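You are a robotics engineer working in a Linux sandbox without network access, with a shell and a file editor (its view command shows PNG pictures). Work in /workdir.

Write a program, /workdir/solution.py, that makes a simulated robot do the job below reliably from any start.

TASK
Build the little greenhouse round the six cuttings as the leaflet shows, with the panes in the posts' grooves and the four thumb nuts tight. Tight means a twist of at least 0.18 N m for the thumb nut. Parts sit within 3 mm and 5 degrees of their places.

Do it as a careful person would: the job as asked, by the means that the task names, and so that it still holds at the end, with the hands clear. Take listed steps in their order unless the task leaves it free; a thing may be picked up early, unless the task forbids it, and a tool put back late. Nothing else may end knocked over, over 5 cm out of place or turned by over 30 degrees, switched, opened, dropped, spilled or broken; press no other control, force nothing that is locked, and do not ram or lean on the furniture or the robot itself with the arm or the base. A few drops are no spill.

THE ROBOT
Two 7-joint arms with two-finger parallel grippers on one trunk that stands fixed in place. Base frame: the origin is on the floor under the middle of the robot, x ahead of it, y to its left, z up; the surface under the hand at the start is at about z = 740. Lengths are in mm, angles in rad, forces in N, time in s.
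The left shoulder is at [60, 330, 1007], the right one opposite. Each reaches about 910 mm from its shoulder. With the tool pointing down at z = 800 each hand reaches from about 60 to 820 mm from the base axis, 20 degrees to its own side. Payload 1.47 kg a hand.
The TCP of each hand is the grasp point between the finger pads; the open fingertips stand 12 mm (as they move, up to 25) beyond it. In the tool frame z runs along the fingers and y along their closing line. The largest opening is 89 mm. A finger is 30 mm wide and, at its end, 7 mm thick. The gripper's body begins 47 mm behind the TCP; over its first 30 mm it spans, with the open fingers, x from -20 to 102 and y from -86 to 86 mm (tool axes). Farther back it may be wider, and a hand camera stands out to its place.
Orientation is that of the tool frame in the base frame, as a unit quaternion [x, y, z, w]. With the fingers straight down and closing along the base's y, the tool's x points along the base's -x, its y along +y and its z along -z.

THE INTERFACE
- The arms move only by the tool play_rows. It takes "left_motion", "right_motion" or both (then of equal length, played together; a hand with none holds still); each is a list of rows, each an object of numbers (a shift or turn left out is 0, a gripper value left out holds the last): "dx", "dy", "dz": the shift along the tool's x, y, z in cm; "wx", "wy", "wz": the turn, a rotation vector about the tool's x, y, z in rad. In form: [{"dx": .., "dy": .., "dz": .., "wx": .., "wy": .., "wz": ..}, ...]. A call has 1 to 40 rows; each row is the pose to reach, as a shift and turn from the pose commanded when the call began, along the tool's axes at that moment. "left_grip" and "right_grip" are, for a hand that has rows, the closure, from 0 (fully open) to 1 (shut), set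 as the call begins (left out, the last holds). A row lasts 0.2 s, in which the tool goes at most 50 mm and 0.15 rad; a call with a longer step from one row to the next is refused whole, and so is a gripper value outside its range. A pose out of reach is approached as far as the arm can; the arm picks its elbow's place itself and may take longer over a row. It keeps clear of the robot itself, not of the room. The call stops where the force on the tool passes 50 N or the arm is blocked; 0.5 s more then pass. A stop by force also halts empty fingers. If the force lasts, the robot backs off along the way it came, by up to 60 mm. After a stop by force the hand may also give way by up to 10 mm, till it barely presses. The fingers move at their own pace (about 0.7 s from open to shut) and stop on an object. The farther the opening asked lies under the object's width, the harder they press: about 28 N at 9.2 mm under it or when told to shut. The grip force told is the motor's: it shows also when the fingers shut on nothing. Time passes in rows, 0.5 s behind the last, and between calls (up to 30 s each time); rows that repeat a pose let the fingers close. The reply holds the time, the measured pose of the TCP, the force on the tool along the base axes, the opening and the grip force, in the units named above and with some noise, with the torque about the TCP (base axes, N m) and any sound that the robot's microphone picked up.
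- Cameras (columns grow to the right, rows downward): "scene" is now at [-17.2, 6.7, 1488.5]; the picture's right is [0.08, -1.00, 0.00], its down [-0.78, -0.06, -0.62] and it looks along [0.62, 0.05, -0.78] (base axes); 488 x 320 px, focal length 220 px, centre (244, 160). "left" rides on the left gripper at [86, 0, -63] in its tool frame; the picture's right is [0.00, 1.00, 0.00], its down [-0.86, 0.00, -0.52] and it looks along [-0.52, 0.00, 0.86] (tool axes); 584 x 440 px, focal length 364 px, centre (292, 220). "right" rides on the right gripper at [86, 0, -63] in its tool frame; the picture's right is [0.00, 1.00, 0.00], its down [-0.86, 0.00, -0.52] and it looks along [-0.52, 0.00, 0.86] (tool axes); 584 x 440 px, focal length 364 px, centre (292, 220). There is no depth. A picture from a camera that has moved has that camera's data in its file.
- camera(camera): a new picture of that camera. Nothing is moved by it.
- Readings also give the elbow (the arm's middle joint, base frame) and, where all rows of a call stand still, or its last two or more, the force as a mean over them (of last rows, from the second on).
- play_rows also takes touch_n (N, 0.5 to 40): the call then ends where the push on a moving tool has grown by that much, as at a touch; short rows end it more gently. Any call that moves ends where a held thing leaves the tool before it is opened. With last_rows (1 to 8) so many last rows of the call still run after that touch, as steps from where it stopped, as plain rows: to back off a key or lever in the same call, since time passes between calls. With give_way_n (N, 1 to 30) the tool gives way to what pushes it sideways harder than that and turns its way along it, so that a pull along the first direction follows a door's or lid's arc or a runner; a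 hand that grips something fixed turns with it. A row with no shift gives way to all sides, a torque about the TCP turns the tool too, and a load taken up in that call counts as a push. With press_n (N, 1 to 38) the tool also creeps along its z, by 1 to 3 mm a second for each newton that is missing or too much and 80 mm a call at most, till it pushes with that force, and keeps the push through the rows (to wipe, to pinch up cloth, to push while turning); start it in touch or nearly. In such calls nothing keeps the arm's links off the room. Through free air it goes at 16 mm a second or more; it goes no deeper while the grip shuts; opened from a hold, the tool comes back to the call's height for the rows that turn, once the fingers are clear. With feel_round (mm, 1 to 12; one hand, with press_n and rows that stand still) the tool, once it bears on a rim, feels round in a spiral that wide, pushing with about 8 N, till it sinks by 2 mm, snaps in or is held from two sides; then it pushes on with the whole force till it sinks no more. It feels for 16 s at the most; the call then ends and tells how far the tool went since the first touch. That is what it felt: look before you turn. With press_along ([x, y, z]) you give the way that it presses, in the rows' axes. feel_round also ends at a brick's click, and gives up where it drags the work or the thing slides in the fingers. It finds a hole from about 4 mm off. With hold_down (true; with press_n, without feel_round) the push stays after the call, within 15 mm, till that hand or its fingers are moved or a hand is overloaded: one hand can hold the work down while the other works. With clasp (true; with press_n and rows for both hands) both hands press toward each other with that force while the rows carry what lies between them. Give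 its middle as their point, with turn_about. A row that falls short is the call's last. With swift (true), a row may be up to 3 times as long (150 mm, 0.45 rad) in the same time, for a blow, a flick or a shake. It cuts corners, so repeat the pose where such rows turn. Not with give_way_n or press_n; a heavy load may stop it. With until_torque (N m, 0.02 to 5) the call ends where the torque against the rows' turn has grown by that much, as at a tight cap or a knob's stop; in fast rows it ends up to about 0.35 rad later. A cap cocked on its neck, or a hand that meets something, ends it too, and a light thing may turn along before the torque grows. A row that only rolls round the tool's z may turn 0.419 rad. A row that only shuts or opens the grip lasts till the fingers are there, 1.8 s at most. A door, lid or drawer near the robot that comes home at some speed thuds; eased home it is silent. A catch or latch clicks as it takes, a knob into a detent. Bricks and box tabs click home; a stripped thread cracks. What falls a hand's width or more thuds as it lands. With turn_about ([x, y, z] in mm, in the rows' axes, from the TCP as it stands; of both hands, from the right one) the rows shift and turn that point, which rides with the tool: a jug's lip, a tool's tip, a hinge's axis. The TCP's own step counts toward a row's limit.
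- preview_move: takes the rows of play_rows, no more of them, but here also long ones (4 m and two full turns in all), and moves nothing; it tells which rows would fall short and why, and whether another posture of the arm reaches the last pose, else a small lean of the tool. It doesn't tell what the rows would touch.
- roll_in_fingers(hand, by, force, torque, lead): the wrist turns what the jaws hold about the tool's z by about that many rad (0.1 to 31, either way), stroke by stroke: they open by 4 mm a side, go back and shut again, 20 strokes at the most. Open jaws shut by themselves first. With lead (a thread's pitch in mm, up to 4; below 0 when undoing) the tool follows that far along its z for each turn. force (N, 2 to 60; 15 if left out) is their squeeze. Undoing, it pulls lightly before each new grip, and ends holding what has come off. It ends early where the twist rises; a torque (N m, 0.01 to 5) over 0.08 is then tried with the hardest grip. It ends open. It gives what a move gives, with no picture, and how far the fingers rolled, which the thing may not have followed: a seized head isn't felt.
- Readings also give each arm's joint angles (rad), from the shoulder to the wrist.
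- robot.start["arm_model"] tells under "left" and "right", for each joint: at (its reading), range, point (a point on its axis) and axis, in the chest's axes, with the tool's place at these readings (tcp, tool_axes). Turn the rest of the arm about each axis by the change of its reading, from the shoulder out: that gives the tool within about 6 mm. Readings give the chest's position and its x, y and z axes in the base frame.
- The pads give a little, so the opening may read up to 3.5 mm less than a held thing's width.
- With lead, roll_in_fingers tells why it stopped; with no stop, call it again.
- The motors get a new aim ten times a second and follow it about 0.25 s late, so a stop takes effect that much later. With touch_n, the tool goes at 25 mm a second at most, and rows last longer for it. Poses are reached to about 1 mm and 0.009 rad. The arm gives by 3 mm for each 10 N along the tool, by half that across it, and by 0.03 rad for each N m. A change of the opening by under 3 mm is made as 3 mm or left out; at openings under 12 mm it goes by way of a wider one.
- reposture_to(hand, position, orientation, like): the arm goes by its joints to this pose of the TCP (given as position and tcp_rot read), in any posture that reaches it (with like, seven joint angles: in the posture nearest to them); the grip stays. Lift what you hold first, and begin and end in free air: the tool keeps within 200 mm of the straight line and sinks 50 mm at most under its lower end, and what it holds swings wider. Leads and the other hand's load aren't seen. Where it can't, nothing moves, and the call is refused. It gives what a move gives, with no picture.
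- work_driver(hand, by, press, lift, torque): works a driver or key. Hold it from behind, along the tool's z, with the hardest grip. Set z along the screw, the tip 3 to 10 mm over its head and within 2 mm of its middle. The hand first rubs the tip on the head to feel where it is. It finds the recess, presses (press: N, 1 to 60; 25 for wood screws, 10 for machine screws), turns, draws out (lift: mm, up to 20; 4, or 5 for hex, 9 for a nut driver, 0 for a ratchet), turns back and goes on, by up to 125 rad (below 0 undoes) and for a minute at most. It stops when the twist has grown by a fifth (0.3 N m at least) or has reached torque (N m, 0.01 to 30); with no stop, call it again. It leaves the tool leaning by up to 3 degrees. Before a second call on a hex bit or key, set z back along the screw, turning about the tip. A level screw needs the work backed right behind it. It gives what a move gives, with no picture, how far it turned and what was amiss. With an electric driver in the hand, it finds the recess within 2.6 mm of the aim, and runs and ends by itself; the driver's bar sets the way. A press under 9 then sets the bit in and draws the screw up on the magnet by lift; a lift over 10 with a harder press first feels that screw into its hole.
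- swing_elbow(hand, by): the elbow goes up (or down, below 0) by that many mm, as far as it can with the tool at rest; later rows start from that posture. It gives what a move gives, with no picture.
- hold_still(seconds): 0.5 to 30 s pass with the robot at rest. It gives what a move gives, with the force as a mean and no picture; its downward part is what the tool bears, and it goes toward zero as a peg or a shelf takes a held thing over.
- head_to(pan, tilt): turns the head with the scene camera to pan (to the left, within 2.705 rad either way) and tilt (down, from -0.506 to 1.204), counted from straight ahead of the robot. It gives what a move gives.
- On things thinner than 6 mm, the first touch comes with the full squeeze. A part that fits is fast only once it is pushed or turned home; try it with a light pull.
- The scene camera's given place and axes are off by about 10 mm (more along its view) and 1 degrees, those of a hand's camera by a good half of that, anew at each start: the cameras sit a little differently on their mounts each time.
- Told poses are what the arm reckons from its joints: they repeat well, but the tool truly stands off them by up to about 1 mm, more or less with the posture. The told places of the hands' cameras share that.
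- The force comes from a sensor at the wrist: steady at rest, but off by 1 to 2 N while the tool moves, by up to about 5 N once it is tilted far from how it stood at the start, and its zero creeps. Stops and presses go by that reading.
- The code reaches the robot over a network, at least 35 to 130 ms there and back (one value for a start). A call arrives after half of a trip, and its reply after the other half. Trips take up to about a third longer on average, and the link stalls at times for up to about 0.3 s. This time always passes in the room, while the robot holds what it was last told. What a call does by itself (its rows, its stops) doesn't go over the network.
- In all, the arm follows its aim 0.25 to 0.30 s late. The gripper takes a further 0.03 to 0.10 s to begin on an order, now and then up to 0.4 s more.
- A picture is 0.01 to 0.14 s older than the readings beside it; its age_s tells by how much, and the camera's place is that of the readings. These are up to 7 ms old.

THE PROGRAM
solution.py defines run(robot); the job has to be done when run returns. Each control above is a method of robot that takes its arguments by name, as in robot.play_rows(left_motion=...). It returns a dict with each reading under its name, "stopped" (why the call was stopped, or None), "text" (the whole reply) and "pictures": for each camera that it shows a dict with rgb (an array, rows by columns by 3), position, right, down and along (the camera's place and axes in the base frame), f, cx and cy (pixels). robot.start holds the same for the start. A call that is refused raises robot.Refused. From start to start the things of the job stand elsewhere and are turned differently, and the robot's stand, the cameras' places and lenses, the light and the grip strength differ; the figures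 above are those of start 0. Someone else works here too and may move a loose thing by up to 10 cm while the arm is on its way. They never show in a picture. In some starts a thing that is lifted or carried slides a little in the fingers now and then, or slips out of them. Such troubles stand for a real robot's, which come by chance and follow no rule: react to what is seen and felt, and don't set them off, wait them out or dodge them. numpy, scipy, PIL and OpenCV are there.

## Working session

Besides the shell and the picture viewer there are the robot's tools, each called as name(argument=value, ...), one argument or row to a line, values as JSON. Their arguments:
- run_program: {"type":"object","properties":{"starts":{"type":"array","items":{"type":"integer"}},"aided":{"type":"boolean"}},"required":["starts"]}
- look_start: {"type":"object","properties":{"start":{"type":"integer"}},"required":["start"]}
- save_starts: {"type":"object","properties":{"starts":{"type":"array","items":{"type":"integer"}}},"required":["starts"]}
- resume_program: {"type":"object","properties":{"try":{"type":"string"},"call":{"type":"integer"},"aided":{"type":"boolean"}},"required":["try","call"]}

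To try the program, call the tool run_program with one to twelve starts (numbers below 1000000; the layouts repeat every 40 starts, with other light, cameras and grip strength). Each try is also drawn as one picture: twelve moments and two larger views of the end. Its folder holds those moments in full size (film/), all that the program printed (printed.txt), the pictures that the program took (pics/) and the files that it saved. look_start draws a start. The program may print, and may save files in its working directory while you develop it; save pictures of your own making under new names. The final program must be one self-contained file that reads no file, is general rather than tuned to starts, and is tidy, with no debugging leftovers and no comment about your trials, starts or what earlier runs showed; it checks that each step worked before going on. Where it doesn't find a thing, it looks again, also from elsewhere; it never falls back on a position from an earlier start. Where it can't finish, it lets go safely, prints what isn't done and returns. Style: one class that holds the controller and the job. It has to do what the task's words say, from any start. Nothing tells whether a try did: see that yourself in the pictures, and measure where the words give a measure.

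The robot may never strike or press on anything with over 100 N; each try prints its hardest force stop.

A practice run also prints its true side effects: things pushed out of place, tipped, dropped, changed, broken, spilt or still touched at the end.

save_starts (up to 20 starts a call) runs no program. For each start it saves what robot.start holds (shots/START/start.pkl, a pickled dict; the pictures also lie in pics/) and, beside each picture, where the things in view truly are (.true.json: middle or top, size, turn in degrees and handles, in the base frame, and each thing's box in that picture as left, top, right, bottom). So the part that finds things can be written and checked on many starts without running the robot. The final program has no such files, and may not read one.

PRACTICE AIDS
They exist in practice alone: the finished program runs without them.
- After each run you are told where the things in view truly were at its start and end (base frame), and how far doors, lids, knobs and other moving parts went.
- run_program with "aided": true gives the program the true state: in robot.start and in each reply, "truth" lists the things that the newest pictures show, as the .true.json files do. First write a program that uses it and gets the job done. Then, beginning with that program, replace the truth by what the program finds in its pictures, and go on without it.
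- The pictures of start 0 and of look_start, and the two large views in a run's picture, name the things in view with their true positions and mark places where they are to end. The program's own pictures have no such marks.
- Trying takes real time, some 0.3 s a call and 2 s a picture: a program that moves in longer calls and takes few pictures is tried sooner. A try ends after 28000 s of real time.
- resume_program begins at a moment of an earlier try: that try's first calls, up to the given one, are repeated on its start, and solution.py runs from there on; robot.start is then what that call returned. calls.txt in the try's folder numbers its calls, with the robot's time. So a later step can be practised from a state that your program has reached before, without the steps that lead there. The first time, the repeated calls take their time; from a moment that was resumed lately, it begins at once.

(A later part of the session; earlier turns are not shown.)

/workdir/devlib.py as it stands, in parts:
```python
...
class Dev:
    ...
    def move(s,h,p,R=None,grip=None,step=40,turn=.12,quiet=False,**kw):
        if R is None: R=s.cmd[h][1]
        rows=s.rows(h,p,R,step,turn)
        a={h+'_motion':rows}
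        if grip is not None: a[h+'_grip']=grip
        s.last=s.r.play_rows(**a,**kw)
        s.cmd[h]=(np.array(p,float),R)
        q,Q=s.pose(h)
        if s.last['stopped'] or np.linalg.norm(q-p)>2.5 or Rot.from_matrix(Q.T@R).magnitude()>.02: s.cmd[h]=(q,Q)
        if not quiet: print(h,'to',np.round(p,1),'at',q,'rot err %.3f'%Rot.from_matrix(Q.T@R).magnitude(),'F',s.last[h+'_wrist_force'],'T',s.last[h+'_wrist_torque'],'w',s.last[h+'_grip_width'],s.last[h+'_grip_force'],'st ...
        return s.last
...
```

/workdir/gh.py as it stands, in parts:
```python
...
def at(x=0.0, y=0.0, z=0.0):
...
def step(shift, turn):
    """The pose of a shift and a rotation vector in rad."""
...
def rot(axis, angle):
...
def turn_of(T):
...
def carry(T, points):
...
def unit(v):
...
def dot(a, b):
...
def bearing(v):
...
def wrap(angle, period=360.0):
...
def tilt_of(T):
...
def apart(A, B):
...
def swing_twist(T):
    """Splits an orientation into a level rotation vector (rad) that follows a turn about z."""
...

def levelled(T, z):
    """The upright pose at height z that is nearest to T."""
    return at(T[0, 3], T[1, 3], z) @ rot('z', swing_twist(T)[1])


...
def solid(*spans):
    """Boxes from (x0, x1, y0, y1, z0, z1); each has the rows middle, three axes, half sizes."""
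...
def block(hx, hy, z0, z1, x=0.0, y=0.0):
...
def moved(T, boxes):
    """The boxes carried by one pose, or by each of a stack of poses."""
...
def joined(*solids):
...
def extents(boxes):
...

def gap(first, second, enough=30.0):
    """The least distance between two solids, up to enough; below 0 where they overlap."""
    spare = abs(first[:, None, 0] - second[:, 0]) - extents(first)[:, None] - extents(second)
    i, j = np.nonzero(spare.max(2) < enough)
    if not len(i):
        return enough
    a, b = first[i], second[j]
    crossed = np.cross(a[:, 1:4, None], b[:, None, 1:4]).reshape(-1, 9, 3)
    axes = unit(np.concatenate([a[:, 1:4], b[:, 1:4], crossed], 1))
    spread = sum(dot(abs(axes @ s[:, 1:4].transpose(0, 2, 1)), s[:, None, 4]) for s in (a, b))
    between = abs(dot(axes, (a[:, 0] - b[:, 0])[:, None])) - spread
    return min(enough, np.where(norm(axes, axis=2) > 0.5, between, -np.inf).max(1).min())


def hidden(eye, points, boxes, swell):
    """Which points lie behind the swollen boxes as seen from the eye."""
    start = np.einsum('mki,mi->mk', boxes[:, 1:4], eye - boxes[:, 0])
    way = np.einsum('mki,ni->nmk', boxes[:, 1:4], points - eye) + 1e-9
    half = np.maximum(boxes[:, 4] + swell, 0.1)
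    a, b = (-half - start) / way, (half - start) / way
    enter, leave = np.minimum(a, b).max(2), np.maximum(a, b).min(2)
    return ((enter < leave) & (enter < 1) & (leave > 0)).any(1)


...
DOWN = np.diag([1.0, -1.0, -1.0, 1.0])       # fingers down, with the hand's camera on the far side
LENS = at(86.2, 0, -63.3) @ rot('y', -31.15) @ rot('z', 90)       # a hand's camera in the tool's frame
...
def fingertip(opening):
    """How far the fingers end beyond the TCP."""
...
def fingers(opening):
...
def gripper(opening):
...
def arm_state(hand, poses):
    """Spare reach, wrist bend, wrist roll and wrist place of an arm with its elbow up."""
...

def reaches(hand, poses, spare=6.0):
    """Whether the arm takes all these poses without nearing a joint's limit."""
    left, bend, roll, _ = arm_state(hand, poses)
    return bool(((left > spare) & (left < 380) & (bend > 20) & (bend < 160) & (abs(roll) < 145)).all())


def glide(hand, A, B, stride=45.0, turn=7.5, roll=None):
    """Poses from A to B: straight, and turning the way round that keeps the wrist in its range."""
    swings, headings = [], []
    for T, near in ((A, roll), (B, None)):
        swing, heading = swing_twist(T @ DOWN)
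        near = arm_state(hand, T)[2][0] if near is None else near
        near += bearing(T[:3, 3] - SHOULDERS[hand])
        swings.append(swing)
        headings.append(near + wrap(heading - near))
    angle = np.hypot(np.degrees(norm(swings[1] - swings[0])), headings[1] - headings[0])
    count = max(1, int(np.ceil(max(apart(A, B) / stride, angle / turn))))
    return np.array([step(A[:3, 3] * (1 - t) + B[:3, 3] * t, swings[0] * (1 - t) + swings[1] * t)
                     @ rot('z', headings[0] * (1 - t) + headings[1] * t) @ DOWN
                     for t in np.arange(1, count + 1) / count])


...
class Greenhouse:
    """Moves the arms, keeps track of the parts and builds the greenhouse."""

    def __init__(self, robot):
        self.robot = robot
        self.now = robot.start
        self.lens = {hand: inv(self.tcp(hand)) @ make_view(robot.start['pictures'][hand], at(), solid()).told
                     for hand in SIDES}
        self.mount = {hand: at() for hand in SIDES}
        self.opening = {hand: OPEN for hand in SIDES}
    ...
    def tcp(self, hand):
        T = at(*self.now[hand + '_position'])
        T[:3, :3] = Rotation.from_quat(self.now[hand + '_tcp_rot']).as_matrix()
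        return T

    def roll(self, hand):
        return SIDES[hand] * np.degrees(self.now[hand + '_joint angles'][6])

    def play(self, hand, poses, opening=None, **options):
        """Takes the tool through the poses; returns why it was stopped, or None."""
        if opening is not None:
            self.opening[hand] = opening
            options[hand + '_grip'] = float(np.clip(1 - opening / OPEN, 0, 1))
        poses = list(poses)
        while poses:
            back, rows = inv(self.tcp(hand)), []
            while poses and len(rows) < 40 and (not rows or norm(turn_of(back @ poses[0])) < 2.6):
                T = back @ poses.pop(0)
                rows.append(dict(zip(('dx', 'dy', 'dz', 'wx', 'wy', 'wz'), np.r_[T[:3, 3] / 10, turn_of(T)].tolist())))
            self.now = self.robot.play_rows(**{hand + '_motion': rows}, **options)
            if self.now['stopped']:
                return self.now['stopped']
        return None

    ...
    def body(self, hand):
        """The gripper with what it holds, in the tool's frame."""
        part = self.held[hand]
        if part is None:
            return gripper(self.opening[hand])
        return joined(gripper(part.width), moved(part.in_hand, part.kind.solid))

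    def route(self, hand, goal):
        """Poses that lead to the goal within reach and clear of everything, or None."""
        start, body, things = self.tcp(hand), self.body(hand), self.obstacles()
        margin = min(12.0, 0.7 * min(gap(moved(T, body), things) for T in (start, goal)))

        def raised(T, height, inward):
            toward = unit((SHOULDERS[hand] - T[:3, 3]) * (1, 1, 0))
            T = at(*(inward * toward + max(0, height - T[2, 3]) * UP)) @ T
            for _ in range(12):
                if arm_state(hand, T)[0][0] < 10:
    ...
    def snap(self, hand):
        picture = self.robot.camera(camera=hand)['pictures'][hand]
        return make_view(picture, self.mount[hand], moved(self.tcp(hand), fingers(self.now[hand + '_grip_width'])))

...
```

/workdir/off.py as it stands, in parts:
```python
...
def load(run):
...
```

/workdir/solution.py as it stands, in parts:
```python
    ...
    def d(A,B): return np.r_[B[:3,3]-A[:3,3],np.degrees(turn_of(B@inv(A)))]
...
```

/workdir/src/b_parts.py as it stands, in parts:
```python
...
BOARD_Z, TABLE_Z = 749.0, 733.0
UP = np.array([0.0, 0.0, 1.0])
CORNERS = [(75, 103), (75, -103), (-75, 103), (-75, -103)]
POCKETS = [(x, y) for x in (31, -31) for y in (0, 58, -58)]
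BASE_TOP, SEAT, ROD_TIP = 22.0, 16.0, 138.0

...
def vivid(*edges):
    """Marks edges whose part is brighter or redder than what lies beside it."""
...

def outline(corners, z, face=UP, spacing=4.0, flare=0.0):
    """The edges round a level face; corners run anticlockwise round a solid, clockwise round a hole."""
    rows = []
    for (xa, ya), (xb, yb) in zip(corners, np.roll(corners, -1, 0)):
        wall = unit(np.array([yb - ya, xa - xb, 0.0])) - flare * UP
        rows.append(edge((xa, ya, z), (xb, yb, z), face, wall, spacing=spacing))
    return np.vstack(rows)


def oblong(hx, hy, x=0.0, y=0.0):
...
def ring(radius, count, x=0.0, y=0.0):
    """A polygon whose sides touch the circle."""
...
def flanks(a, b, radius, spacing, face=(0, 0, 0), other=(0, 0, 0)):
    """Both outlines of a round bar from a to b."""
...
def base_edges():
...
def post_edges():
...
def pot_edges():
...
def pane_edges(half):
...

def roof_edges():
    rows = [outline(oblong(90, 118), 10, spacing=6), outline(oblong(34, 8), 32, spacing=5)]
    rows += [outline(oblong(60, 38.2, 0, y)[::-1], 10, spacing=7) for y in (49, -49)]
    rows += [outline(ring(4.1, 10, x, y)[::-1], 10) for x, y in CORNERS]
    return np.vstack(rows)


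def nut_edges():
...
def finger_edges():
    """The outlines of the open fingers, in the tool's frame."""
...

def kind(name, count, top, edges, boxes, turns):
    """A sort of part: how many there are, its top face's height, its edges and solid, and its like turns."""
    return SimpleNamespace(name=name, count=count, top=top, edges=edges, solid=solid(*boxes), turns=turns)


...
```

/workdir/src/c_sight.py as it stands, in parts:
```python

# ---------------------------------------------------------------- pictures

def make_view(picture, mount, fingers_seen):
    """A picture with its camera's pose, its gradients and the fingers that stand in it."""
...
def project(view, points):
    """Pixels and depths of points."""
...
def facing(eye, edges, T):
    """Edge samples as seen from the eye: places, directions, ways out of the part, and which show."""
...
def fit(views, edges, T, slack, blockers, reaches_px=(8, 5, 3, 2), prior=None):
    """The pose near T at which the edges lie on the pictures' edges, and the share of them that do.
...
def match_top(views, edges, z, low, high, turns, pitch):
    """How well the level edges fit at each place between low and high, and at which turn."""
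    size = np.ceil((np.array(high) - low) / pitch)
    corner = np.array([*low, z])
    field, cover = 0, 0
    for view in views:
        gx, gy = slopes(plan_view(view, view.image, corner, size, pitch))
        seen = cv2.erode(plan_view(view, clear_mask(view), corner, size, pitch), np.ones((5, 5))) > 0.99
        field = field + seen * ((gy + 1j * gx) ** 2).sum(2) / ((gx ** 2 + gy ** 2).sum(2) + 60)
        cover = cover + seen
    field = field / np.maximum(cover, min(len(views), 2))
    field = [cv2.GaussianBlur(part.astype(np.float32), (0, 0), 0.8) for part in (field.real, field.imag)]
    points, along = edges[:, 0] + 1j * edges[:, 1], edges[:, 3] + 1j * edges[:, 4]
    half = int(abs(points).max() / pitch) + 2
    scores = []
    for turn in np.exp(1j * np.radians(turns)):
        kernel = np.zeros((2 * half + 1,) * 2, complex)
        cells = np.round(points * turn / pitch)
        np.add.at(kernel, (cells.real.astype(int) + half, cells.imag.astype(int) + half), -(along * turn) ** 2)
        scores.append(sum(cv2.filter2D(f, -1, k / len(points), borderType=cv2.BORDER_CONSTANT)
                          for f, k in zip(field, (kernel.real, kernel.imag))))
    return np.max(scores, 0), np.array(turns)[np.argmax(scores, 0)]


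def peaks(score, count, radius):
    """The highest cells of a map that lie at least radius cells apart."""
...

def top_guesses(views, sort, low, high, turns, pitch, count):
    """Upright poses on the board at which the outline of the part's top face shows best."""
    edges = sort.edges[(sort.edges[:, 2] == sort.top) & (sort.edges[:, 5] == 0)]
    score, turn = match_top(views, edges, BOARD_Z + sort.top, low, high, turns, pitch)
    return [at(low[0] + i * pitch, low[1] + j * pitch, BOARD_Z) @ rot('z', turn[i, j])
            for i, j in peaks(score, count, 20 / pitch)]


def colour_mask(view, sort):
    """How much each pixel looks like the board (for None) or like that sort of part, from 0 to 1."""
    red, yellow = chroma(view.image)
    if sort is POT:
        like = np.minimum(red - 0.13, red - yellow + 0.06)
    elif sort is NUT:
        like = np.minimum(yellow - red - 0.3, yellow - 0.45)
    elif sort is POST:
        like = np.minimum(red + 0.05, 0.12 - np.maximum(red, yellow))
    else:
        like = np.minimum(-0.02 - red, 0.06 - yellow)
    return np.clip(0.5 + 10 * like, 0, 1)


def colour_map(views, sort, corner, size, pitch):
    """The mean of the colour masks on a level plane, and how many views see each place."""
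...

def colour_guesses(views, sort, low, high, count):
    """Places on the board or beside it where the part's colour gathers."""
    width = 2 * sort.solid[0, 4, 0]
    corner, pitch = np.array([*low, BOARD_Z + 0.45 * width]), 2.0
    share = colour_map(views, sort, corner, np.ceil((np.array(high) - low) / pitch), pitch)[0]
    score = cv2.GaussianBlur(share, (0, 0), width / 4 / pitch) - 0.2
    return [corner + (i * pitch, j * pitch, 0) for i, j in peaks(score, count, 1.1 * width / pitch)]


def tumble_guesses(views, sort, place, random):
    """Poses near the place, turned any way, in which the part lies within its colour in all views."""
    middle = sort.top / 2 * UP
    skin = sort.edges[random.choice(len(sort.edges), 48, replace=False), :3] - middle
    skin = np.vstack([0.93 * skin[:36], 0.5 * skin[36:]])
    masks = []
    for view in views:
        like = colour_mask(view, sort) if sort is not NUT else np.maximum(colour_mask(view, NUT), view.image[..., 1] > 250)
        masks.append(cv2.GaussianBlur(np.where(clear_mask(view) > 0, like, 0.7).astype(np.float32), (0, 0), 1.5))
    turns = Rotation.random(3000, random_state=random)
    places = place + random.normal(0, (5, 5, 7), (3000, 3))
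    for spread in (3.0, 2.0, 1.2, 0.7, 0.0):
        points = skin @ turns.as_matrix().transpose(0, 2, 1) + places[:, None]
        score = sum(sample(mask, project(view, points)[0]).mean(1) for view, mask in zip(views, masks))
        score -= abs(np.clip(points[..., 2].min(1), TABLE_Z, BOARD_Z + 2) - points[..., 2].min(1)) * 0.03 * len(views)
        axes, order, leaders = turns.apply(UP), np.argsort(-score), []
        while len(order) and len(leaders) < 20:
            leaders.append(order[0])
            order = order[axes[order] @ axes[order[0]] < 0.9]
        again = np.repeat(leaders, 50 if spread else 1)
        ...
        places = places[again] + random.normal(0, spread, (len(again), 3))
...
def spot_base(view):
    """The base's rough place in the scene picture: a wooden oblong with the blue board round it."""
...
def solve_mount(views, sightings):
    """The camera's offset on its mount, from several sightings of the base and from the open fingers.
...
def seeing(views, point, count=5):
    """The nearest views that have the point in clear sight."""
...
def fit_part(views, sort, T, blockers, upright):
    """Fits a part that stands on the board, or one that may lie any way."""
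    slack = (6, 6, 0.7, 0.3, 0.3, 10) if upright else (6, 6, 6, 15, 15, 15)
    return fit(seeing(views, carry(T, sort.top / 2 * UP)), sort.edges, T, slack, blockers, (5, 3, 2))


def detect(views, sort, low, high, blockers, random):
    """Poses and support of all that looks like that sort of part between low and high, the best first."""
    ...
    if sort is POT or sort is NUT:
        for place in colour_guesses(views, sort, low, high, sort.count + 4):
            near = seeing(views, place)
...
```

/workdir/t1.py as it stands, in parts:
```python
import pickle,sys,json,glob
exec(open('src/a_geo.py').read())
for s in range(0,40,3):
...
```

```bash
cd /workdir; python3 - <<'E'
import re
def sub(f,a,b,cnt=1):
    s=open(f).read(); assert a in s,(f,a); open(f,'w').write(s.replace(a,b,cnt))
A='src/a_geo.py'
s=open(A).read()
i=s.index('def gap('); j=s.index('def hidden(')
s=s[:i]+'''def gaps(first, second, enough=30.0):
    """How far each box of the first solid is from the second, up to enough; below 0 where they overlap."""
    least = np.full(len(first), float(enough))
    spare = abs(first[:, None, 0] - second[:, 0]) - extents(first)[:, None] - extents(second)
    i, j = np.nonzero(spare.max(2) < enough)
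    if len(i):
        a, b = first[i], second[j]
        crossed = np.cross(a[:, 1:4, None], b[:, None, 1:4]).reshape(-1, 9, 3)
        axes = unit(np.concatenate([a[:, 1:4], b[:, 1:4], crossed], 1))
        spread = sum(dot(abs(axes @ s[:, 1:4].transpose(0, 2, 1)), s[:, None, 4]) for s in (a, b))
        between = abs(dot(axes, (a[:, 0] - b[:, 0])[:, None])) - spread
        np.minimum.at(least, i, np.where(norm(axes, axis=2) > 0.5, between, -np.inf).max(1))
    return least


def gap(first, second, enough=30.0):
    return gaps(first, second, enough).min()


def shrunk(boxes, by):
    return boxes - by * (np.arange(5) == 4)[:, None]


'''+s[j:]
i=s.index('def reaches('); j=s.index('def glide(')
s=s[:i]+'''def strain(hand, poses):
    """How awkward each pose is for the arm; infinite at or near a joint's limit."""
    spare, bend, roll, _ = arm_state(hand, poses)
    within = (spare > 5) & (spare < 380) & (bend > 22) & (bend < 158) & (abs(roll) < 145)
    return np.where(within, (np.maximum(0, 35 - spare) / 30) ** 2 + (roll / 120) ** 4, np.inf)


def reaches(hand, poses):
    return bool(np.isfinite(strain(hand, poses)).all())


'''+s[j:]
s=s.replace('''def levelled(T, z):''','''def about(point, T):
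    """The motion T made about a point instead of the origin."""
    return at(*point) @ T @ at(*np.negative(point))


def levelled(T, z):''')
open(A,'w').write(s)

B='src/b_parts.py'
s=open(B).read()
s=s.replace("BASE_TOP, SEAT, ROD_TIP = 22.0, 16.0, 138.0","POCKET_FLOOR, POST_FLOOR, BASE_TOP, WALL_TOP, ROD_TIP = 8.0, 16.0, 22.0, 116.0, 138.0")
s=s.replace('''def outline(''','''def carried(T, edges):
    """The edges of a part that has the pose T."""
    ways = (edges[:, 3:12].reshape(-1, 3, 3) @ T[:3, :3].T).reshape(-1, 9)
    return np.c_[carry(T, edges[:, :3]), ways, edges[:, 12:]]


def outline(''',1)
s=s.replace('''def roof_edges():''','''def holder_edges(half):
    """The two pairs of blocks between which a pane stands on the board."""
    return vivid(*[outline(oblong(8, 4, x * half, y), 22, spacing=3) for x in (2 / 3, -2 / 3) for y in (6, -6)])


def rod_edges():
    """The end of a rod that stands out of the roof, with the origin at its tip."""
    return np.vstack([flanks((0, 0, -11), (0, 0, -1), 3.0, 1.0), outline(ring(3.0, 12), 0)])


def roof_edges():''')
i=s.index('def kind(')
s=s[:i]+'''def grip(point, side, lean, width, cost=0.0, skew=np.eye(4), shift=0.0):
    """A way to hold a part: the pads' middle at the point, the tool turned to a side and leaning.

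    The tool may come at the part askew, and the closing pads then turn it square.
    """
    tool = at(*point) @ rot('z', side) @ rot('y', -lean) @ DOWN @ at(x=shift, z=12 - fingertip(width))
    return SimpleNamespace(tool=about(point, skew) @ tool, in_hand=inv(tool), width=width,
                           cost=cost + (lean / 20) ** 2)


def pot_grips():
    grips = [grip((0, 0, 42), side, lean, 45.7, 0.5) for side in range(0, 360, 90) for lean in range(-80, 81, 5)]
    grips += [grip((0, 0, 42), side, lean, 45.7, 1.5 + (turn / 12) ** 2 + (shift / 8) ** 2, rot('z', turn), shift)
              for side in range(0, 360, 90) for lean in range(0, 66, 5)
              for turn in (0, 12, -12, 24, -24) for shift in (0, -12, 12) if turn or shift]
    return grips


def post_grips():
    return [grip((0, 0, 76), side, lean, 24.0) for side in range(0, 360, 90) for lean in range(-80, 81, 5)]


def pane_grips(half):
    """Grips on the top edge from which the hand's camera sees one end of the pane."""
    grips = []
    for side, lean, slant in itertools.product((0, 180), range(-10, 41, 5), (0, 5, -5, 10, -10, 16, -16, 21, -21)):
        depth = 20 if abs(slant) <= 5 else 14 if abs(slant) <= 10 else 9
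        for offset in range(-30, 51, 10):
            point = (offset * (1 - side / 90), 0, 94 + 12 - depth)
            way = grip(point, side, lean, 3.0, (slant / 5) ** 2 + (offset / 30) ** 2, rot('x', slant))
            end = carry(inv(LENS) @ way.in_hand @ rot('z', side), [(half, 0, 0), (half, 0, 94)])
            if (end[:, 1] > -0.53 * end[:, 2]).all():
                grips.append(way)
    return grips


def roof_grips():
    return [grip((0, 0, 25 + 15 * np.sin(np.radians(abs(lean)))), side, lean, *((16.0, 0.0), (68.0, 1.0))[side // 90 % 2])
            for side in range(0, 360, 90) for lean in range(-30, 31, 5)]


def nut_grips():
    return [grip((0, 0, 2 + 15 * np.sin(np.radians(abs(lean))) + 12 * np.cos(np.radians(lean))), side, lean, 26.5,
                 abs(lean) / 10, shift=-12 * np.sin(np.radians(lean)))
            for side in range(0, 360, 15) for lean in range(-40, 41, 5)]


def kind(name, top, edges, boxes, **more):
    """A sort of part with its top face's height, its edges and its solid; also

    seats: where its sort belongs on the base; turns: those that leave it the same;
    entry and above: how far over its seat it may first touch, and is clear of its neighbours;
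    signs: the edges by which it is found on the board; grips: the ways to hold it.
    """
    return SimpleNamespace(**{**dict(name=name, top=top, edges=edges, solid=solid(*boxes), signs=edges), **more})


def pane_kind(name, half, seats):
    return kind(name, 94, pane_edges(half), [block(half, 1.5, 0, 94)], seats=seats, turns=(0, 180), entry=94,
                above=126, signs=np.vstack([pane_edges(half), holder_edges(half)]), grips=pane_grips(half))


BASE = kind('base', BASE_TOP, base_edges(),
            [block(96, 124, 0, BASE_TOP)] + [block(3, 3, BASE_TOP, ROD_TIP, x, y) for x, y in CORNERS])
POT = kind('cutting', 42, pot_edges(), [block(19.5, 19.5, 0, 20), block(22.8, 22.8, 20, 42), block(13, 13, 42, 84)],
           seats=[at(x, y, POCKET_FLOOR) for x, y in POCKETS], turns=range(0, 360, 90),
           entry=BASE_TOP - POCKET_FLOOR, above=60, grips=pot_grips())
POST = kind('post', 100, post_edges(), [block(12, 12, 0, 100)],
            seats=[at(x, y, POST_FLOOR) @ rot('z', turn) for (x, y), turn in zip(CORNERS, (180, 90, -90, 0))],
            turns=(0,), entry=ROD_TIP - POST_FLOOR, above=ROD_TIP - POST_FLOOR + 14, grips=post_grips())
SHORT_PANE = pane_kind('short pane', 67.5, [at(0, y, BASE_TOP) for y in (103, -103)])
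LONG_PANE = pane_kind('long pane', 95.5, [at(x, 0, BASE_TOP) @ rot('z', 90) for x in (75, -75)])
ROOF = kind('roof', 10, roof_edges(), [block(90, 118, 0, 10), block(34, 8, 10, 32)], seats=[at(z=WALL_TOP)],
            turns=(0, 180), entry=ROD_TIP - WALL_TOP, above=ROD_TIP - WALL_TOP + 14, grips=roof_grips())
NUT = kind('thumb nut', 13, nut_edges(), [block(12.5, 12.5, 0, 13)],
           seats=[at(x, y, WALL_TOP + 10) for x, y in CORNERS], turns=range(0, 360, 15), entry=12, above=26,
           grips=nut_grips())
PANES = (SHORT_PANE, LONG_PANE)
STEPS = (POT, POST, SHORT_PANE, LONG_PANE, ROOF, NUT)
ROD_EDGES, FINGER_EDGES = rod_edges(), finger_edges()
'''
open(B,'w').write(s)

C='src/c_sight.py'
sub(C,'''    """How well the level edges fit at each place between low and high, and at which turn."""''','''    """How well the level edges fit at each turn and each place between low and high."""''')
sub(C,'''    return np.max(scores, 0), np.array(turns)[np.argmax(scores, 0)]''','''    return np.array(scores)''')
s=open(C).read()
i=s.index('def top_guesses('); j=s.index('def colour_mask(')
s=s[:i]+'''def top_guesses(views, sort, low, high, turns, pitch, count):
    """Upright poses on the board at which the outlines of the part's upward faces show best."""
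    level = sort.signs[(sort.signs[:, 8] == 1) & (sort.signs[:, 5] == 0)]
    scores = sum(match_top(views, level[level[:, 2] == z], BOARD_Z + z, low, high, turns, pitch)
                 * np.mean(level[:, 2] == z) for z in np.unique(level[:, 2]))
    return [at(low[0] + i * pitch, low[1] + j * pitch, BOARD_Z) @ rot('z', turns[scores[:, i, j].argmax()])
            for i, j in peaks(scores.max(0), count, 20 / pitch)]


'''+s[j:]
s=s.replace("like = np.minimum(red - 0.13, red - yellow + 0.06)","like = np.minimum(red - 0.2, red - yellow + 0.04)")
s=s.replace("sort.count","len(sort.seats)").replace("sort.edges, T, slack, blockers, (5, 3, 2))","sort.signs, T, slack, blockers, (5, 3, 2))")
open(C,'w').write(s)
E
sed -i 's/sort.count/len(sort.seats)/' t7.py
cat > build.sh <<'E'
#!/bin/bash
cd /workdir; cat src/[a-z]_*.py > gh.py
cat src/[a-y]_*.py | grep -v '#D$' > final.py
E
./build.sh; time python3 -c "
from gh import *
print([len(k.grips) for k in STEPS])"; python3 t7.py LONG_PANE SHORT_PANE
```

```text
[916, 132, 1396, 838, 52, 408]
start0 long pane 3s 0.53/3.1/t0 0.45/3.1/t0 0.18/[-80 -13]/t0 0.14/[-98   3]/t0 0.13/[  74 -440]/t0
start0 short pane 3s 0.57/2.8/t0 0.56/2.6/t0 0.40/[  74 -282]/t0 0.38/[  74 -319]/t0 0.25/[-80  35]/t0
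start18 long pane 3s 0.58/1.1/t0 0.56/0.6/t1 0.32/[  31 -282]/t0 0.24/[ -13 -443]/t0 0.17/[-80  -8]/t0
start18 short pane 3s 0.53/1.0/t1 0.50/0.7/t0 0.37/[  76 -319]/t0 0.36/[ 120 -282]/t0 0.34/[  76 -282]/t0
start43 long pane 3s 0.48/2.1/t0 0.45/1.8/t0 0.30/[ -15 -282]/t0 0.22/[  14 -488]/t0 0.21/[  27 -446]/t0
start43 short pane 3s 0.54/1.5/t0 0.46/1.6/t0 0.34/[  75 -319]/t0 0.32/[  76 -284]/t0 0.21/[ 57 -23]/t0
start53 long pane 3s 0.56/1.1/t0 0.48/1.7/t0 0.23/[   2 -486]/t0 0.23/[ -23 -486]/t0 0.19/[-78 -18]/t0
start53 short pane 3s 0.53/0.7/t0 0.45/0.8/t0 0.37/[  76 -283]/t0 0.35/[  75 -320]/t0 0.20/[-78 -33]/t0
start57 long pane 3s 0.59/1.4/t0 0.46/1.4/t1 0.25/[ -28 -446]/t0 0.21/[   3 -447]/t0 0.19/[ -40 -487]/t0
start57 short pane 3s 0.49/0.8/t0 0.44/0.2/t0 0.43/[ 120 -282]/t0 0.34/[  75 -283]/t0 0.30/[  75 -320]/t0
start64 long pane 3s 0.45/0.6/t0 0.43/0.7/t0 0.30/[  30 -319]/t0 0.30/[ -15 -320]/t0 0.11/[-78  19]/t0
start64 short pane 3s 0.45/0.9/t0 0.42/0.9/t0 0.36/[ 120 -320]/t0 0.35/[  75 -283]/t0 0.34/[  75 -319]/t0
start68 long pane 3s 0.60/1.1/t0 0.57/0.9/t0 0.28/[  30 -282]/t0 0.24/[-77 -17]/t0 0.20/[-77 -42]/t0
start68 short pane 3s 0.50/0.9/t0 0.46/1.0/t0 0.44/[ 120 -317]/t0 0.36/[  75 -319]/t0 0.36/[ 120 -281]/t0
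start73 long pane 3s 0.57/0.9/t0 0.48/0.8/t0 0.30/[-87   2]/t0 0.22/[-77 -15]/t0 0.21/[-77  17]/t0
start73 short pane 3s 0.51/1.4/t0 0.51/1.2/t0 0.37/[  75 -319]/t0 0.37/[  75 -282]/t0 0.35/[ 120 -282]/t0
start77 long pane 3s 0.49/2.7/t0 0.46/2.4/t0 0.22/[  32 -448]/t0 0.20/[   8 -448]/t0 0.20/[  78 -447]/t0
start77 short pane 3s 0.50/2.3/t0 0.46/2.7/t0 0.33/[ 121 -281]/t0 0.33/[  76 -282]/t0 0.32/[ 121 -318]/t0
start79 long pane 3s 0.47/1.9/t0 0.43/2.3/t0 0.28/[  15 -486]/t0 0.27/[ -11 -485]/t0 0.23/[  38 -485]/t0
start79 short pane 3s 0.45/1.7/t0 0.42/1.8/t0 0.33/[  76 -284]/t0 0.33/[  75 -320]/t0 0.32/[ 121 -282]/t0
real	0m0.972s
user	0m1.008s
sys	0m0.076s
```

```bash
cd /workdir; python3 - <<'E'
C='src/c_sight.py'
s=open(C).read()
i=s.index('def detect(')
s=s[:i]+'''def standing(views, sort, low, high, blockers):
    """Poses and support of all between low and high that looks like that sort of part standing upright."""
    count = len(sort.seats) + 4
    if sort is POT or sort is NUT:
        guesses = []
        for place in colour_guesses(views, sort, low, high, blockers):
            near, turns = seeing(views, place), range(0, 90, 6) if sort is POT else [0]
            guesses += [T for T in top_guesses(near, sort, place[:2] - 45, place[:2] + 45, turns, 1.0, 2)
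                        if norm(T[:2, 3] - place[:2]) < 20]
    elif sort is POST:
        guesses = [T @ rot('z', turn) for T in top_guesses(views, sort, low, high, range(0, 90, 8), 1.0, count)
                   for turn in range(0, 360, 90)]
    else:
        guesses = top_guesses(views, sort, low, high, range(0, 180, 2), 2.0, count)
    return sorted((fit_part(views, sort, T, blockers, True) for T in guesses), key=lambda found: -found[1])


def survey_board(views, base):
    """The board's lowest and highest corner, and the block that the leaflet behind the base takes up."""
    pitch, corner = 4.0, base[:3, 3] - (400, 700, 0)
    share, cover = colour_map(views, None, corner, (200, 350), pitch)
    blue = cv2.morphologyEx((share > 0.5).astype(np.uint8), cv2.MORPH_OPEN, np.ones((5, 5)))
    labels = cv2.connectedComponents(blue, connectivity=4)[1]
    board = labels == np.bincount(labels[50:150, 100:250].ravel())[1:].argmax() + 1
    rows, columns = (np.nonzero(board.sum(axis) > 15)[0] for axis in (1, 0))
    low, high = (corner[:2] + pitch * np.array([rows[k], columns[k]]) for k in (0, -1))
    foot = 127 + np.argmax(share[127:, 150:200].mean(1) < 0.4)
    strip = np.nonzero(board[foot + 3:foot + 10].mean(0) > 0.5)[0]
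    right, left = strip[strip < 175].max(initial=100), strip[strip > 175].min(initial=250)
    x = corner[0] + pitch * foot
    return low, high, (x - 2, x + 200, corner[1] + pitch * right, corner[1] + pitch * left, BOARD_Z, 955)
'''
i=s.index('def colour_guesses('); j=s.index('def tumble_guesses(')
s=s[:i]+'''def colour_guesses(views, sort, low, high, blockers):
    """Free places on the board or beside it where the part's colour gathers."""
    width = 2 * sort.solid[0, 4, 0]
    corner, pitch = np.array([*low, BOARD_Z + 0.45 * width]), 2.0
    share = colour_map(views, sort, corner, np.ceil((np.array(high) - low) / pitch), pitch)[0]
    score = cv2.GaussianBlur(share, (0, 0), width / 4 / pitch) - 0.2
    places = [corner + (i * pitch, j * pitch, 0) for i, j in peaks(score, 60, 1.1 * width / pitch)]
    return [place for place in places if seeing(views, place)
            and gap(moved(at(*place), solid(block(6, 6, -1, 1))), blockers) > 0][:len(sort.seats) + 3]


'''+s[j:]
open(C,'w').write(s)
E
cat > src/e_job.py <<'E'

# ---------------------------------------------------------------- the controller and the job

class Setback(Exception):
    """A step didn't work out."""


class Greenhouse:
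    """Moves the arms, keeps track of the parts and builds the greenhouse."""

    def __init__(self, robot):
        self.robot = robot
        self.now = robot.start
        self.mount = {hand: at() for hand in SIDES}
        self.opening = {hand: OPEN for hand in SIDES}
        self.held = {hand: None for hand in SIDES}
        self.base = self.base_home = self.board = None
        self.keep_free = solid()
        self.parts = []
        self.fixtures = solid((250, 1200, -1500, 1500, 0, 955))
        self.random = np.random.default_rng(0)

    # ------------------------------------------------------------ where things are

    def tcp(self, hand):
        T = at(*self.now[hand + '_position'])
        T[:3, :3] = Rotation.from_quat(self.now[hand + '_tcp_rot']).as_matrix()
        return T

    def roll(self, hand):
        return SIDES[hand] * np.degrees(self.now[hand + '_joint angles'][6])

    def pose(self, part):
        return part.pose if part.seat is None else self.base @ part.seat

    def loose(self, sort):
        return [part for part in self.parts if part.kind is sort and part.seat is None]

    def free_seats(self, sort):
        return [seat for seat in sort.seats if not any(part.seat is seat for part in self.parts)]

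    def solids(self, *but, opaque=False):
        """The parts, apart from those named and those in a hand."""
        but += tuple(self.held.values())
        return joined(*[moved(self.pose(part), part.kind.solid) for part in self.parts
                        if not any(part is other for other in but) and not (opaque and part.kind in PANES)])

    def obstacles(self, *but):
        base = solid() if self.base is None else moved(self.base, BASE.solid)
        return joined(self.fixtures, base, self.solids(*but))

    def blockers(self, *but):
        """What may hide a part from a camera."""
        return joined(moved(self.base, BASE.solid), self.solids(*but, opaque=True))

    def body(self, hand):
        """The gripper with what it holds, in the tool's frame."""
        part = self.held[hand]
        if part is None:
            return gripper(self.opening[hand])
        return joined(gripper(part.width), moved(part.in_hand, part.kind.solid))

    # ------------------------------------------------------------ moving

    def play(self, hand, poses, start=None, opening=None, **options):
        """Takes the tool through the poses; returns why it was stopped, or None."""
        if opening is not None:
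            self.opening[hand] = opening
            options[hand + '_grip'] = float(np.clip(1 - opening / OPEN, 0, 1))
        poses, start, stopped = list(poses), self.tcp(hand) if start is None else start, None
        while poses and not stopped:
            back, rows = inv(start), []
            while poses and len(rows) < 40 and (not rows or norm(turn_of(back @ poses[0])) < 2.6):
                start = poses.pop(0)
                values = np.r_[carry(back, start[:3, 3]) / 10, turn_of(back @ start)]
                rows.append(dict(zip(('dx', 'dy', 'dz', 'wx', 'wy', 'wz'), values.tolist())))
            self.now = self.robot.play_rows(**{hand + '_motion': rows}, **options)
            stopped = self.now['stopped']
        part = self.held[hand]
        if part is not None and ('left the tool' in (stopped or '') or self.now[hand + '_grip_width'] < part.width - 8):
            self.held[hand], part.pose, part.lost = None, self.tcp(hand) @ part.in_hand, True
            raise Setback(f'a {part.kind.name} slipped out')
        return stopped

    def shift(self, hand, way, stride=20.0, start=None, **options):
        """Moves the tool in a straight line without turning it."""
        start = self.tcp(hand) if start is None else start
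        count = max(1, int(np.ceil(norm(way) / stride)))
        return self.play(hand, [at(*(np.multiply(way, k / count))) @ start for k in range(1, count + 1)], start, **options)

    def nudge(self, hand, now, goal, point, stride=10.0, **options):
        """Brings a point of the tool's frame nearest to its place at the goal, in the arm's own whole steps."""
        first, last = (Rotation.from_matrix(T[:3, :3]).as_euler('ZYX', degrees=True) for T in (now, goal))
        turns = np.round(2 * wrap(last - first)) / 2

        def pose(share, way):
            return step(now[:3, 3] + share * way, Rotation.from_euler('ZYX', first + share * turns, degrees=True).as_rotvec())

        way = np.round(carry(goal, point) - carry(pose(1, np.zeros(3)), point))
        count = int(np.ceil(max(norm(way) / stride, norm(turns) / 4)))
        return self.play(hand, [pose(min(1, (k + 1) / count), way) for k in range(count + 1)], now, **options) if count else None

    def set_fingers(self, hand, opening):
        self.play(hand, [self.tcp(hand)] * 2, opening=opening)
        return self.now[hand + '_grip_width']

    def route(self, hand, goal):
        """Poses that lead to the goal within reach and clear of everything, or None."""
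        start, body, things = self.tcp(hand), self.body(hand), self.obstacles()
        room = [gap(moved(T, body), things) for T in (start, goal)]

        def raised(T, height, inward):
            toward = unit((SHOULDERS[hand] - T[:3, 3]) * (1, 1, 0))
            T = at(*(inward * toward + max(0, height - T[2, 3]) * UP)) @ T
            for _ in range(12):
                if arm_state(hand, T)[0][0] < 8:
                    T = at(*(8 * toward)) @ T
            return T

        def ways():
            yield []
            for height in range(850, 1130, 45):
                yield [raised(start, height, 0), raised(goal, height, 0)]
            for _ in range(80):
                height = self.random.uniform(900, 1130)
                yield [raised(T, height - self.random.uniform(0, 60), self.random.uniform(0, 120)) for T in (start, goal)]

        def passable(poses):
            spare, bend, _, _ = arm_state(hand, poses)
            if spare.min() < 1 or bend.min() < 15:
                return False
            need = np.minimum(*[min(clear, 15) - 2 + 0.1 * norm(poses[:, :3, 3] - T[:3, 3], axis=1)
                                for T, clear in zip((start, goal), room)])
            return (gaps(moved(poses, body), things, 15).reshape(len(poses), -1).min(1) >= np.minimum(need, 15)).all()

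        for way in ways():
            stations = [start, *way, goal]
            legs = [(A, B, self.roll(hand) if i < 2 else None)
                    for i, (A, B) in enumerate(zip(stations, stations[1:])) if B is goal or not np.allclose(A, B)]
            if passable(np.concatenate([glide(hand, A, B, 8, 2.5, roll) for A, B, roll in legs])):
                return [T for A, B, roll in legs for T in [*glide(hand, A, B, roll=roll), B]]
        return None

    def travel(self, hand, goal, opening=None):
        """Takes the tool to the goal round whatever is in the way, with the other hand aside."""
        self.rest(*(other for other in SIDES if other != hand))
        self.go(hand, goal, opening)

    def go(self, hand, goal, opening=None):
        if opening is not None:
            self.opening[hand] = opening
        poses = self.route(hand, goal)
        if poses is None:
            raise Setback(f'the {hand} hand has no clear way')
        stopped = self.play(hand, poses, opening=opening)
        if apart(self.tcp(hand), goal) > 10 or norm(turn_of(inv(goal) @ self.tcp(hand))) > 0.06:
            raise Setback(f'the {hand} hand did not arrive ({stopped})')

    def rest(self, *hands):
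        """Puts hands aside, out of the other's way and of the scene camera's view."""
        for hand in hands:
            home = at(330, 500 * SIDES[hand], 1080) @ DOWN
            if apart(self.tcp(hand), home) > 20:
                self.go(hand, home)

    # ------------------------------------------------------------ looking

    def snap(self, hand):
        """A picture from the hand's camera; its tool is the most exact reading of the tool's pose."""
        view = make_view(self.robot.camera(camera=hand)['pictures'][hand], self.mount[hand], solid())
        view.tool = view.told @ inv(LENS)
        view.fingers = moved(view.tool, fingers(self.now[hand + '_grip_width']))
        self.dev_view(hand, view)  #D
        return view

    def look(self, hand, point, distance, turn=0.0, side=0.0, tilts=(0, 10, 20, 30, 40)):
        """A picture of the point at the first tilt that the hand reaches, in a list that is empty at none."""
        point = np.array(point, float)
        toward = at(*point) @ rot('z', bearing(point - SHOULDERS[hand]) + side)
        self.opening[hand] = OPEN
        for tilt in tilts:
            T = toward @ rot('y', -tilt) @ rot('z', turn - side) @ at(z=distance) @ NADIR @ inv(LENS)
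            if reaches(hand, [T, T @ at(z=10)]) and gap(moved(T, gripper(OPEN)), self.obstacles()) > 15:
                try:
                    self.travel(hand, T, OPEN)
                except Setback:
                    continue
                return [self.snap(hand)]
        return []

    def look_round(self, point, distance, tilt):
        """Pictures of the point from all sides, by the nearer hand."""
        hand = min(SIDES, key=lambda hand: norm(point - SHOULDERS[hand]))
        return [view for side in (0, 100, 180, -100)
                for view in self.look(hand, point, distance, 0, side, (tilt, tilt / 2, 0) if side else (tilt, 35, 45))]

    def spot(self):
        """The base's rough place, from the scene camera."""
        self.rest(*SIDES)
        for pan, tilt in ((0, 0.85), (0.3, 0.8), (-0.3, 0.8), (0, 0.65), (0, 1.0)):
            self.now = self.robot.head_to(pan=pan, tilt=tilt)
            T, score = spot_base(make_view(self.robot.camera(camera='scene')['pictures']['scene'], at(), solid()))
            if score > 0.25:
                yield T

    def sight_base(self, views, near):
        """The base's pose and its support, from anywhere round a rough place."""
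        T = top_guesses(views, BASE, near[:2, 3] - 230, near[:2, 3] + 230, range(-12, 13, 2), 2.0, 1)[0]
        return fit(views, BASE.edges, T, (20, 20, 20, 3, 3, 3), solid())

    def calibrate(self, hand):
        """Finds how the hand's camera sits on its mount, and with that the base; returns the pictures."""
        for rough in self.spot() if self.base is None else [self.base] * 2:
            views = [view for turn in (0, -100, -50, 50, 100)
                     for view in self.look(hand, carry(rough, BASE_TOP * UP), 400, turn)]
            sightings = [(view, *self.sight_base([view], rough)) for view in views]
            sightings = [(view, T) for view, T, support in sightings if support > 0.3]
            if len(sightings) >= 3:
                mount, base, scatter = solve_mount(*zip(*sightings))
                log('calibrate', hand, len(sightings), scatter, base[:3, 3])  #D
                if scatter < 2.5:
                    self.mount[hand], self.base = mount, levelled(base, BOARD_Z)
                    for view in views:
                        view.pose = view.told @ mount
                    return views[:1]
        raise Setback('the base was not found')

    def scan(self, hand, distance, spots):
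        return [view for x, y in spots
                for view in self.look(hand, carry(self.base_home, (x, y * SIDES[hand], BASE_TOP)), distance)]

    def survey(self):
        """Finds the base, the board, the leaflet and all the parts."""
        views = []
        for hand in SIDES:
            views += self.calibrate(hand)
            self.base_home = self.base
            views += self.scan(hand, 400, ((-110, 40), (-90, 230), (-90, 430), (110, 430), (110, 230)))
        low, high, leaflet = survey_board(views, self.base)
        self.board = low, high
        beside = [(low[0], high[0], y, y + way * 400, TABLE_Z, TABLE_Z + height)
                  for way, rim in ((-1, low[1]), (1, high[1])) for y, height in ((rim + 95 * way, 68), (rim + 120 * way, 110))]
        self.fixtures = solid((low[0], high[0], low[1], high[1], 0, BOARD_Z), leaflet, *beside,
                              (low[0] - 20, 1500, -1500, 1500, 0, TABLE_Z + 2))
        log('board', low - self.base[:2, 3], high - self.base[:2, 3], np.array(leaflet[:4]) - np.repeat(self.base[:2, 3], 2))  #D
        self.find_missing(views)
        for pane in self.loose(SHORT_PANE) + self.loose(LONG_PANE):
            holders = [block(8, 10, 0, 22, side * pane.kind.solid[0, 4, 0] * 2 / 3) for side in (1, -1)]
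            self.fixtures = joined(self.fixtures, moved(pane.pose, solid(*holders)))

    def missing(self, sort):
        return len(sort.seats) - sum(part.kind is sort for part in self.parts)

    def add(self, sort, T, support):
        """Takes a sighting for a missing part if it is good and nothing else is known to be there."""
        clear = gap(moved(T, shrunk(sort.solid, 4)), joined(self.obstacles())) > 0
        log('  add', sort.name, support, clear, T[:3, 3] - self.base[:3, 3], tilt_of(T), self.dev_error(sort, T))  #D
        if self.missing(sort) and support > 0.3 and clear:
            self.parts.append(SimpleNamespace(kind=sort, pose=T, seat=None, lost=False, in_hand=None, width=None))

    def find(self, sorts, views, low, high):
        """Adds the missing parts that the views show between low and high; looks closer at tumbled ones."""
        for sort in filter(self.missing, sorts):
            for T, support in standing(views, sort, low, high, self.blockers()):
                if support > (0.45 if sort in (POT, POST, NUT, ROOF) else 0.3):
                    self.add(sort, T, support)
        for sort in (POT, NUT, POST):
            for place in colour_guesses(views, sort, low, high, self.obstacles()) if sort in sorts else []:
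                if self.missing(sort) and gap(moved(at(*place), solid(block(6, 6, -1, 1))), self.obstacles()) > 0:
                    self.add(sort, *self.study(sort, place))

    def study(self, sort, place):
        """The pose and support of a part near the place that may lie any way."""
        views = self.look_round(place, 230, 24)
        self.dev_study(sort, place, views)  #D
        fits = [fit_part(views, sort, T, self.blockers(), False) for T in tumble_guesses(views, sort, place, self.random)]
        return max(fits, key=lambda found: found[1])

    def find_missing(self, views=()):
        """Searches the whole board for missing parts, from nearer if these views don't show them."""
        order = (ROOF, POST, LONG_PANE, SHORT_PANE, POT, NUT)
        low, high = self.board[0] - 45, self.board[1] + 95
        low[1] -= 50
        if views:
            self.find(order, views, low, high)
        if any(map(self.missing, order)):
            spots = [(x, y) for x in (-150, -10) for y in (70, 240, 410)] + [(150, 410), (150, 260)]
            self.find(order, self.scan('left', 320, spots) + self.scan('right', 320, spots), low, high)

    def find_lost(self):
        """Looks for each part that was not where it was thought to be, first round about that place."""
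        for part in [part for part in self.parts if part.lost]:
            self.parts = [other for other in self.parts if other is not part]
            place = np.r_[part.pose[:2, 3], BOARD_Z + 20]
            self.find([part.kind], self.look_round(place, 340, 12), place[:2] - 150, place[:2] + 150)
        self.find_missing()

    def measure_part(self, part, views):
        """Refines the pose of a loose part that should be in view."""
        upright = tilt_of(part.pose) < 3
        slack = (4, 4, 1, 0.5, 0.5, 5) if upright else (3, 3, 3, 4, 4, 4)
        T, support = fit(views, part.kind.edges, part.pose, slack, self.blockers(part), (12, 8, 5, 3, 2))
        last = fit(views[-1:], part.kind.edges, T, slack, self.blockers(part), (3,))[1]
        log('  measure', part.kind.name, support, last, (T - part.pose)[:3, 3], self.dev_error(part.kind, T))  #D
        self.dev_draw('measure', views[-1], [(part.kind.edges, T)])  #D
        if min(support, last) < 0.22 or apart(T, part.pose) > 8:
            part.lost = True
            raise Setback(f'a {part.kind.name} is not where it was')
        part.pose = T

    def measure_grip(self, hand, view):
        """Refines where the held part sits in the fingers."""
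        part = self.held[hand]
        edges = carried(part.in_hand, part.kind.edges)
        T, support = fit([view], edges, view.tool, (4, 0.5, 4, 0.5, 6, 0.5), solid(), (12, 8, 5, 3, 2))
        change = inv(view.tool) @ T
        log('  grip', part.kind.name, support, change[:3, 3], np.degrees(turn_of(change)))  #D
        part.in_hand = change @ part.in_hand
        return support

    def measure_base(self, views, hand):
        """Refines the base's pose from its own edges and those of the parts on it."""
        seated = [part for part in self.parts if part.seat is not None]
        edges = np.vstack([BASE.edges] + [carried(part.seat, part.kind.edges)[::3] for part in seated])
        blockers = joined(shrunk(joined(*[moved(self.pose(part), part.kind.solid) for part in seated
                                          if part.kind not in PANES]), 2.5), self.in_view(hand, views))
        T, support = fit(views, edges, self.base, (4, 4, 1, 0.1, 0.1, 1.5), blockers)
        log('  base', support, (T - self.base)[:3, 3], T[:3, 3], swing_twist(T)[1])  #D
        if support < 0.2:
            raise Setback('the base is not where it was')
        self.base = T

    def in_view(self, hand, views):
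        """The held part as it stands in the last view."""
        part = self.held[hand]
        return solid() if part is None or part.kind in PANES else moved(views[-1].tool @ part.in_hand, part.kind.solid)

    def measure_seat(self, hand, goal, views):
        """The held part's place, as exactly as the views show the rod or the grooves that it has to meet."""
        sort, before = self.held[hand].kind, self.base
        if sort is ROOF:
            return goal
        self.measure_base(views, hand)
        goal = self.base @ inv(before) @ goal
        if sort is NUT:
            tip = at(*goal[:2, 3], self.base[2, 3] + ROD_TIP)
            T, support = fit(views, ROD_EDGES, tip, (1, 1, 0.3, 0.1, 0.1, 0.1), self.in_view(hand, views), (4, 3, 2))
            log('  rod', support, (T - tip)[:3, 3])  #D
            return at(*(T - tip)[:2, 3]) @ goal
        if sort in PANES:
            ends = []
            for side in (1, -1):
                end = carry(goal, (side * (sort.solid[0, 4, 0] + 1), 0, sort.top))
                post = min((self.base @ seat for seat in POST.seats), key=lambda T: norm(T[:3, 3] - end))
                T, support = fit(views, POST.edges, post, (0.7, 0.7, 0.3, 0.2, 0.2, 2), solid(), (3, 2))
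                ends.append(carry(T @ inv(post), end))
                log('  groove', support, ends[-1] - end)  #D
            return at(*np.mean(ends, 0)[:2], goal[2, 3]) @ rot('z', bearing(ends[0] - ends[1]))
        return goal

    # ------------------------------------------------------------ choosing grips

    @staticmethod
    def span(sort, way):
        """How wide the part is between the pads as the tool comes at it."""
        boxes = moved(inv(way.tool), sort.solid)
        return 2 * (abs(boxes[:, 0, 1]) + extents(boxes)[:, 1]).max() if sort is POT else way.width

    def opening_for(self, part, way):
        spare = 22 if tilt_of(part.pose) > 3 else 24 if part.kind in PANES else 13
        return min(OPEN, self.span(part.kind, way) + spare)

    def room_to_take(self, hand, part, way, things):
        """The least clearance while the hand comes at the part, shuts and lifts it."""
        T, wide = part.pose @ way.tool, gripper(self.opening_for(part, way))
        room = gap(moved(T, wide), things, 8)
        if room < 1 or not reaches(hand, [T @ at(z=-BACK_OFF), at(z=LIFT) @ T]):
            return 0
        return min(room, gap(moved([T @ at(z=-k * BACK_OFF / 3) for k in (1, 2, 3)], wide), things, 8),
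                   gap(moved([T, at(z=LIFT / 2) @ T, at(z=LIFT) @ T], gripper(way.width)), self.obstacles(part), 8))

    def room_to_put(self, hand, sort, way, goal, things):
        """The least clearance while the hand lowers the part, lets go and backs off."""
        T = goal.pose @ inv(way.in_hand)
        above = at(z=goal.above) @ T
        if not reaches(hand, [above, T @ at(z=-BACK_OFF)]):
            return 0
        loose = gripper(way.width + RELEASE)
        room = gap(moved(T, loose), things, 8)
        if room < 1:
            return 0
        return min(room, gap(moved([T @ at(z=-k * BACK_OFF / 3) for k in (1, 2, 3)], loose), things, 8),
                   gap(moved([at(z=k * goal.above / 4) @ T for k in (1, 2, 3, 4)], gripper(way.width)), things, 8))

    def plan(self, part, goals, limit):
        """The easiest hand, grip and goal by which the part gets to one of the goals, or None."""
        sort, best = part.kind, None
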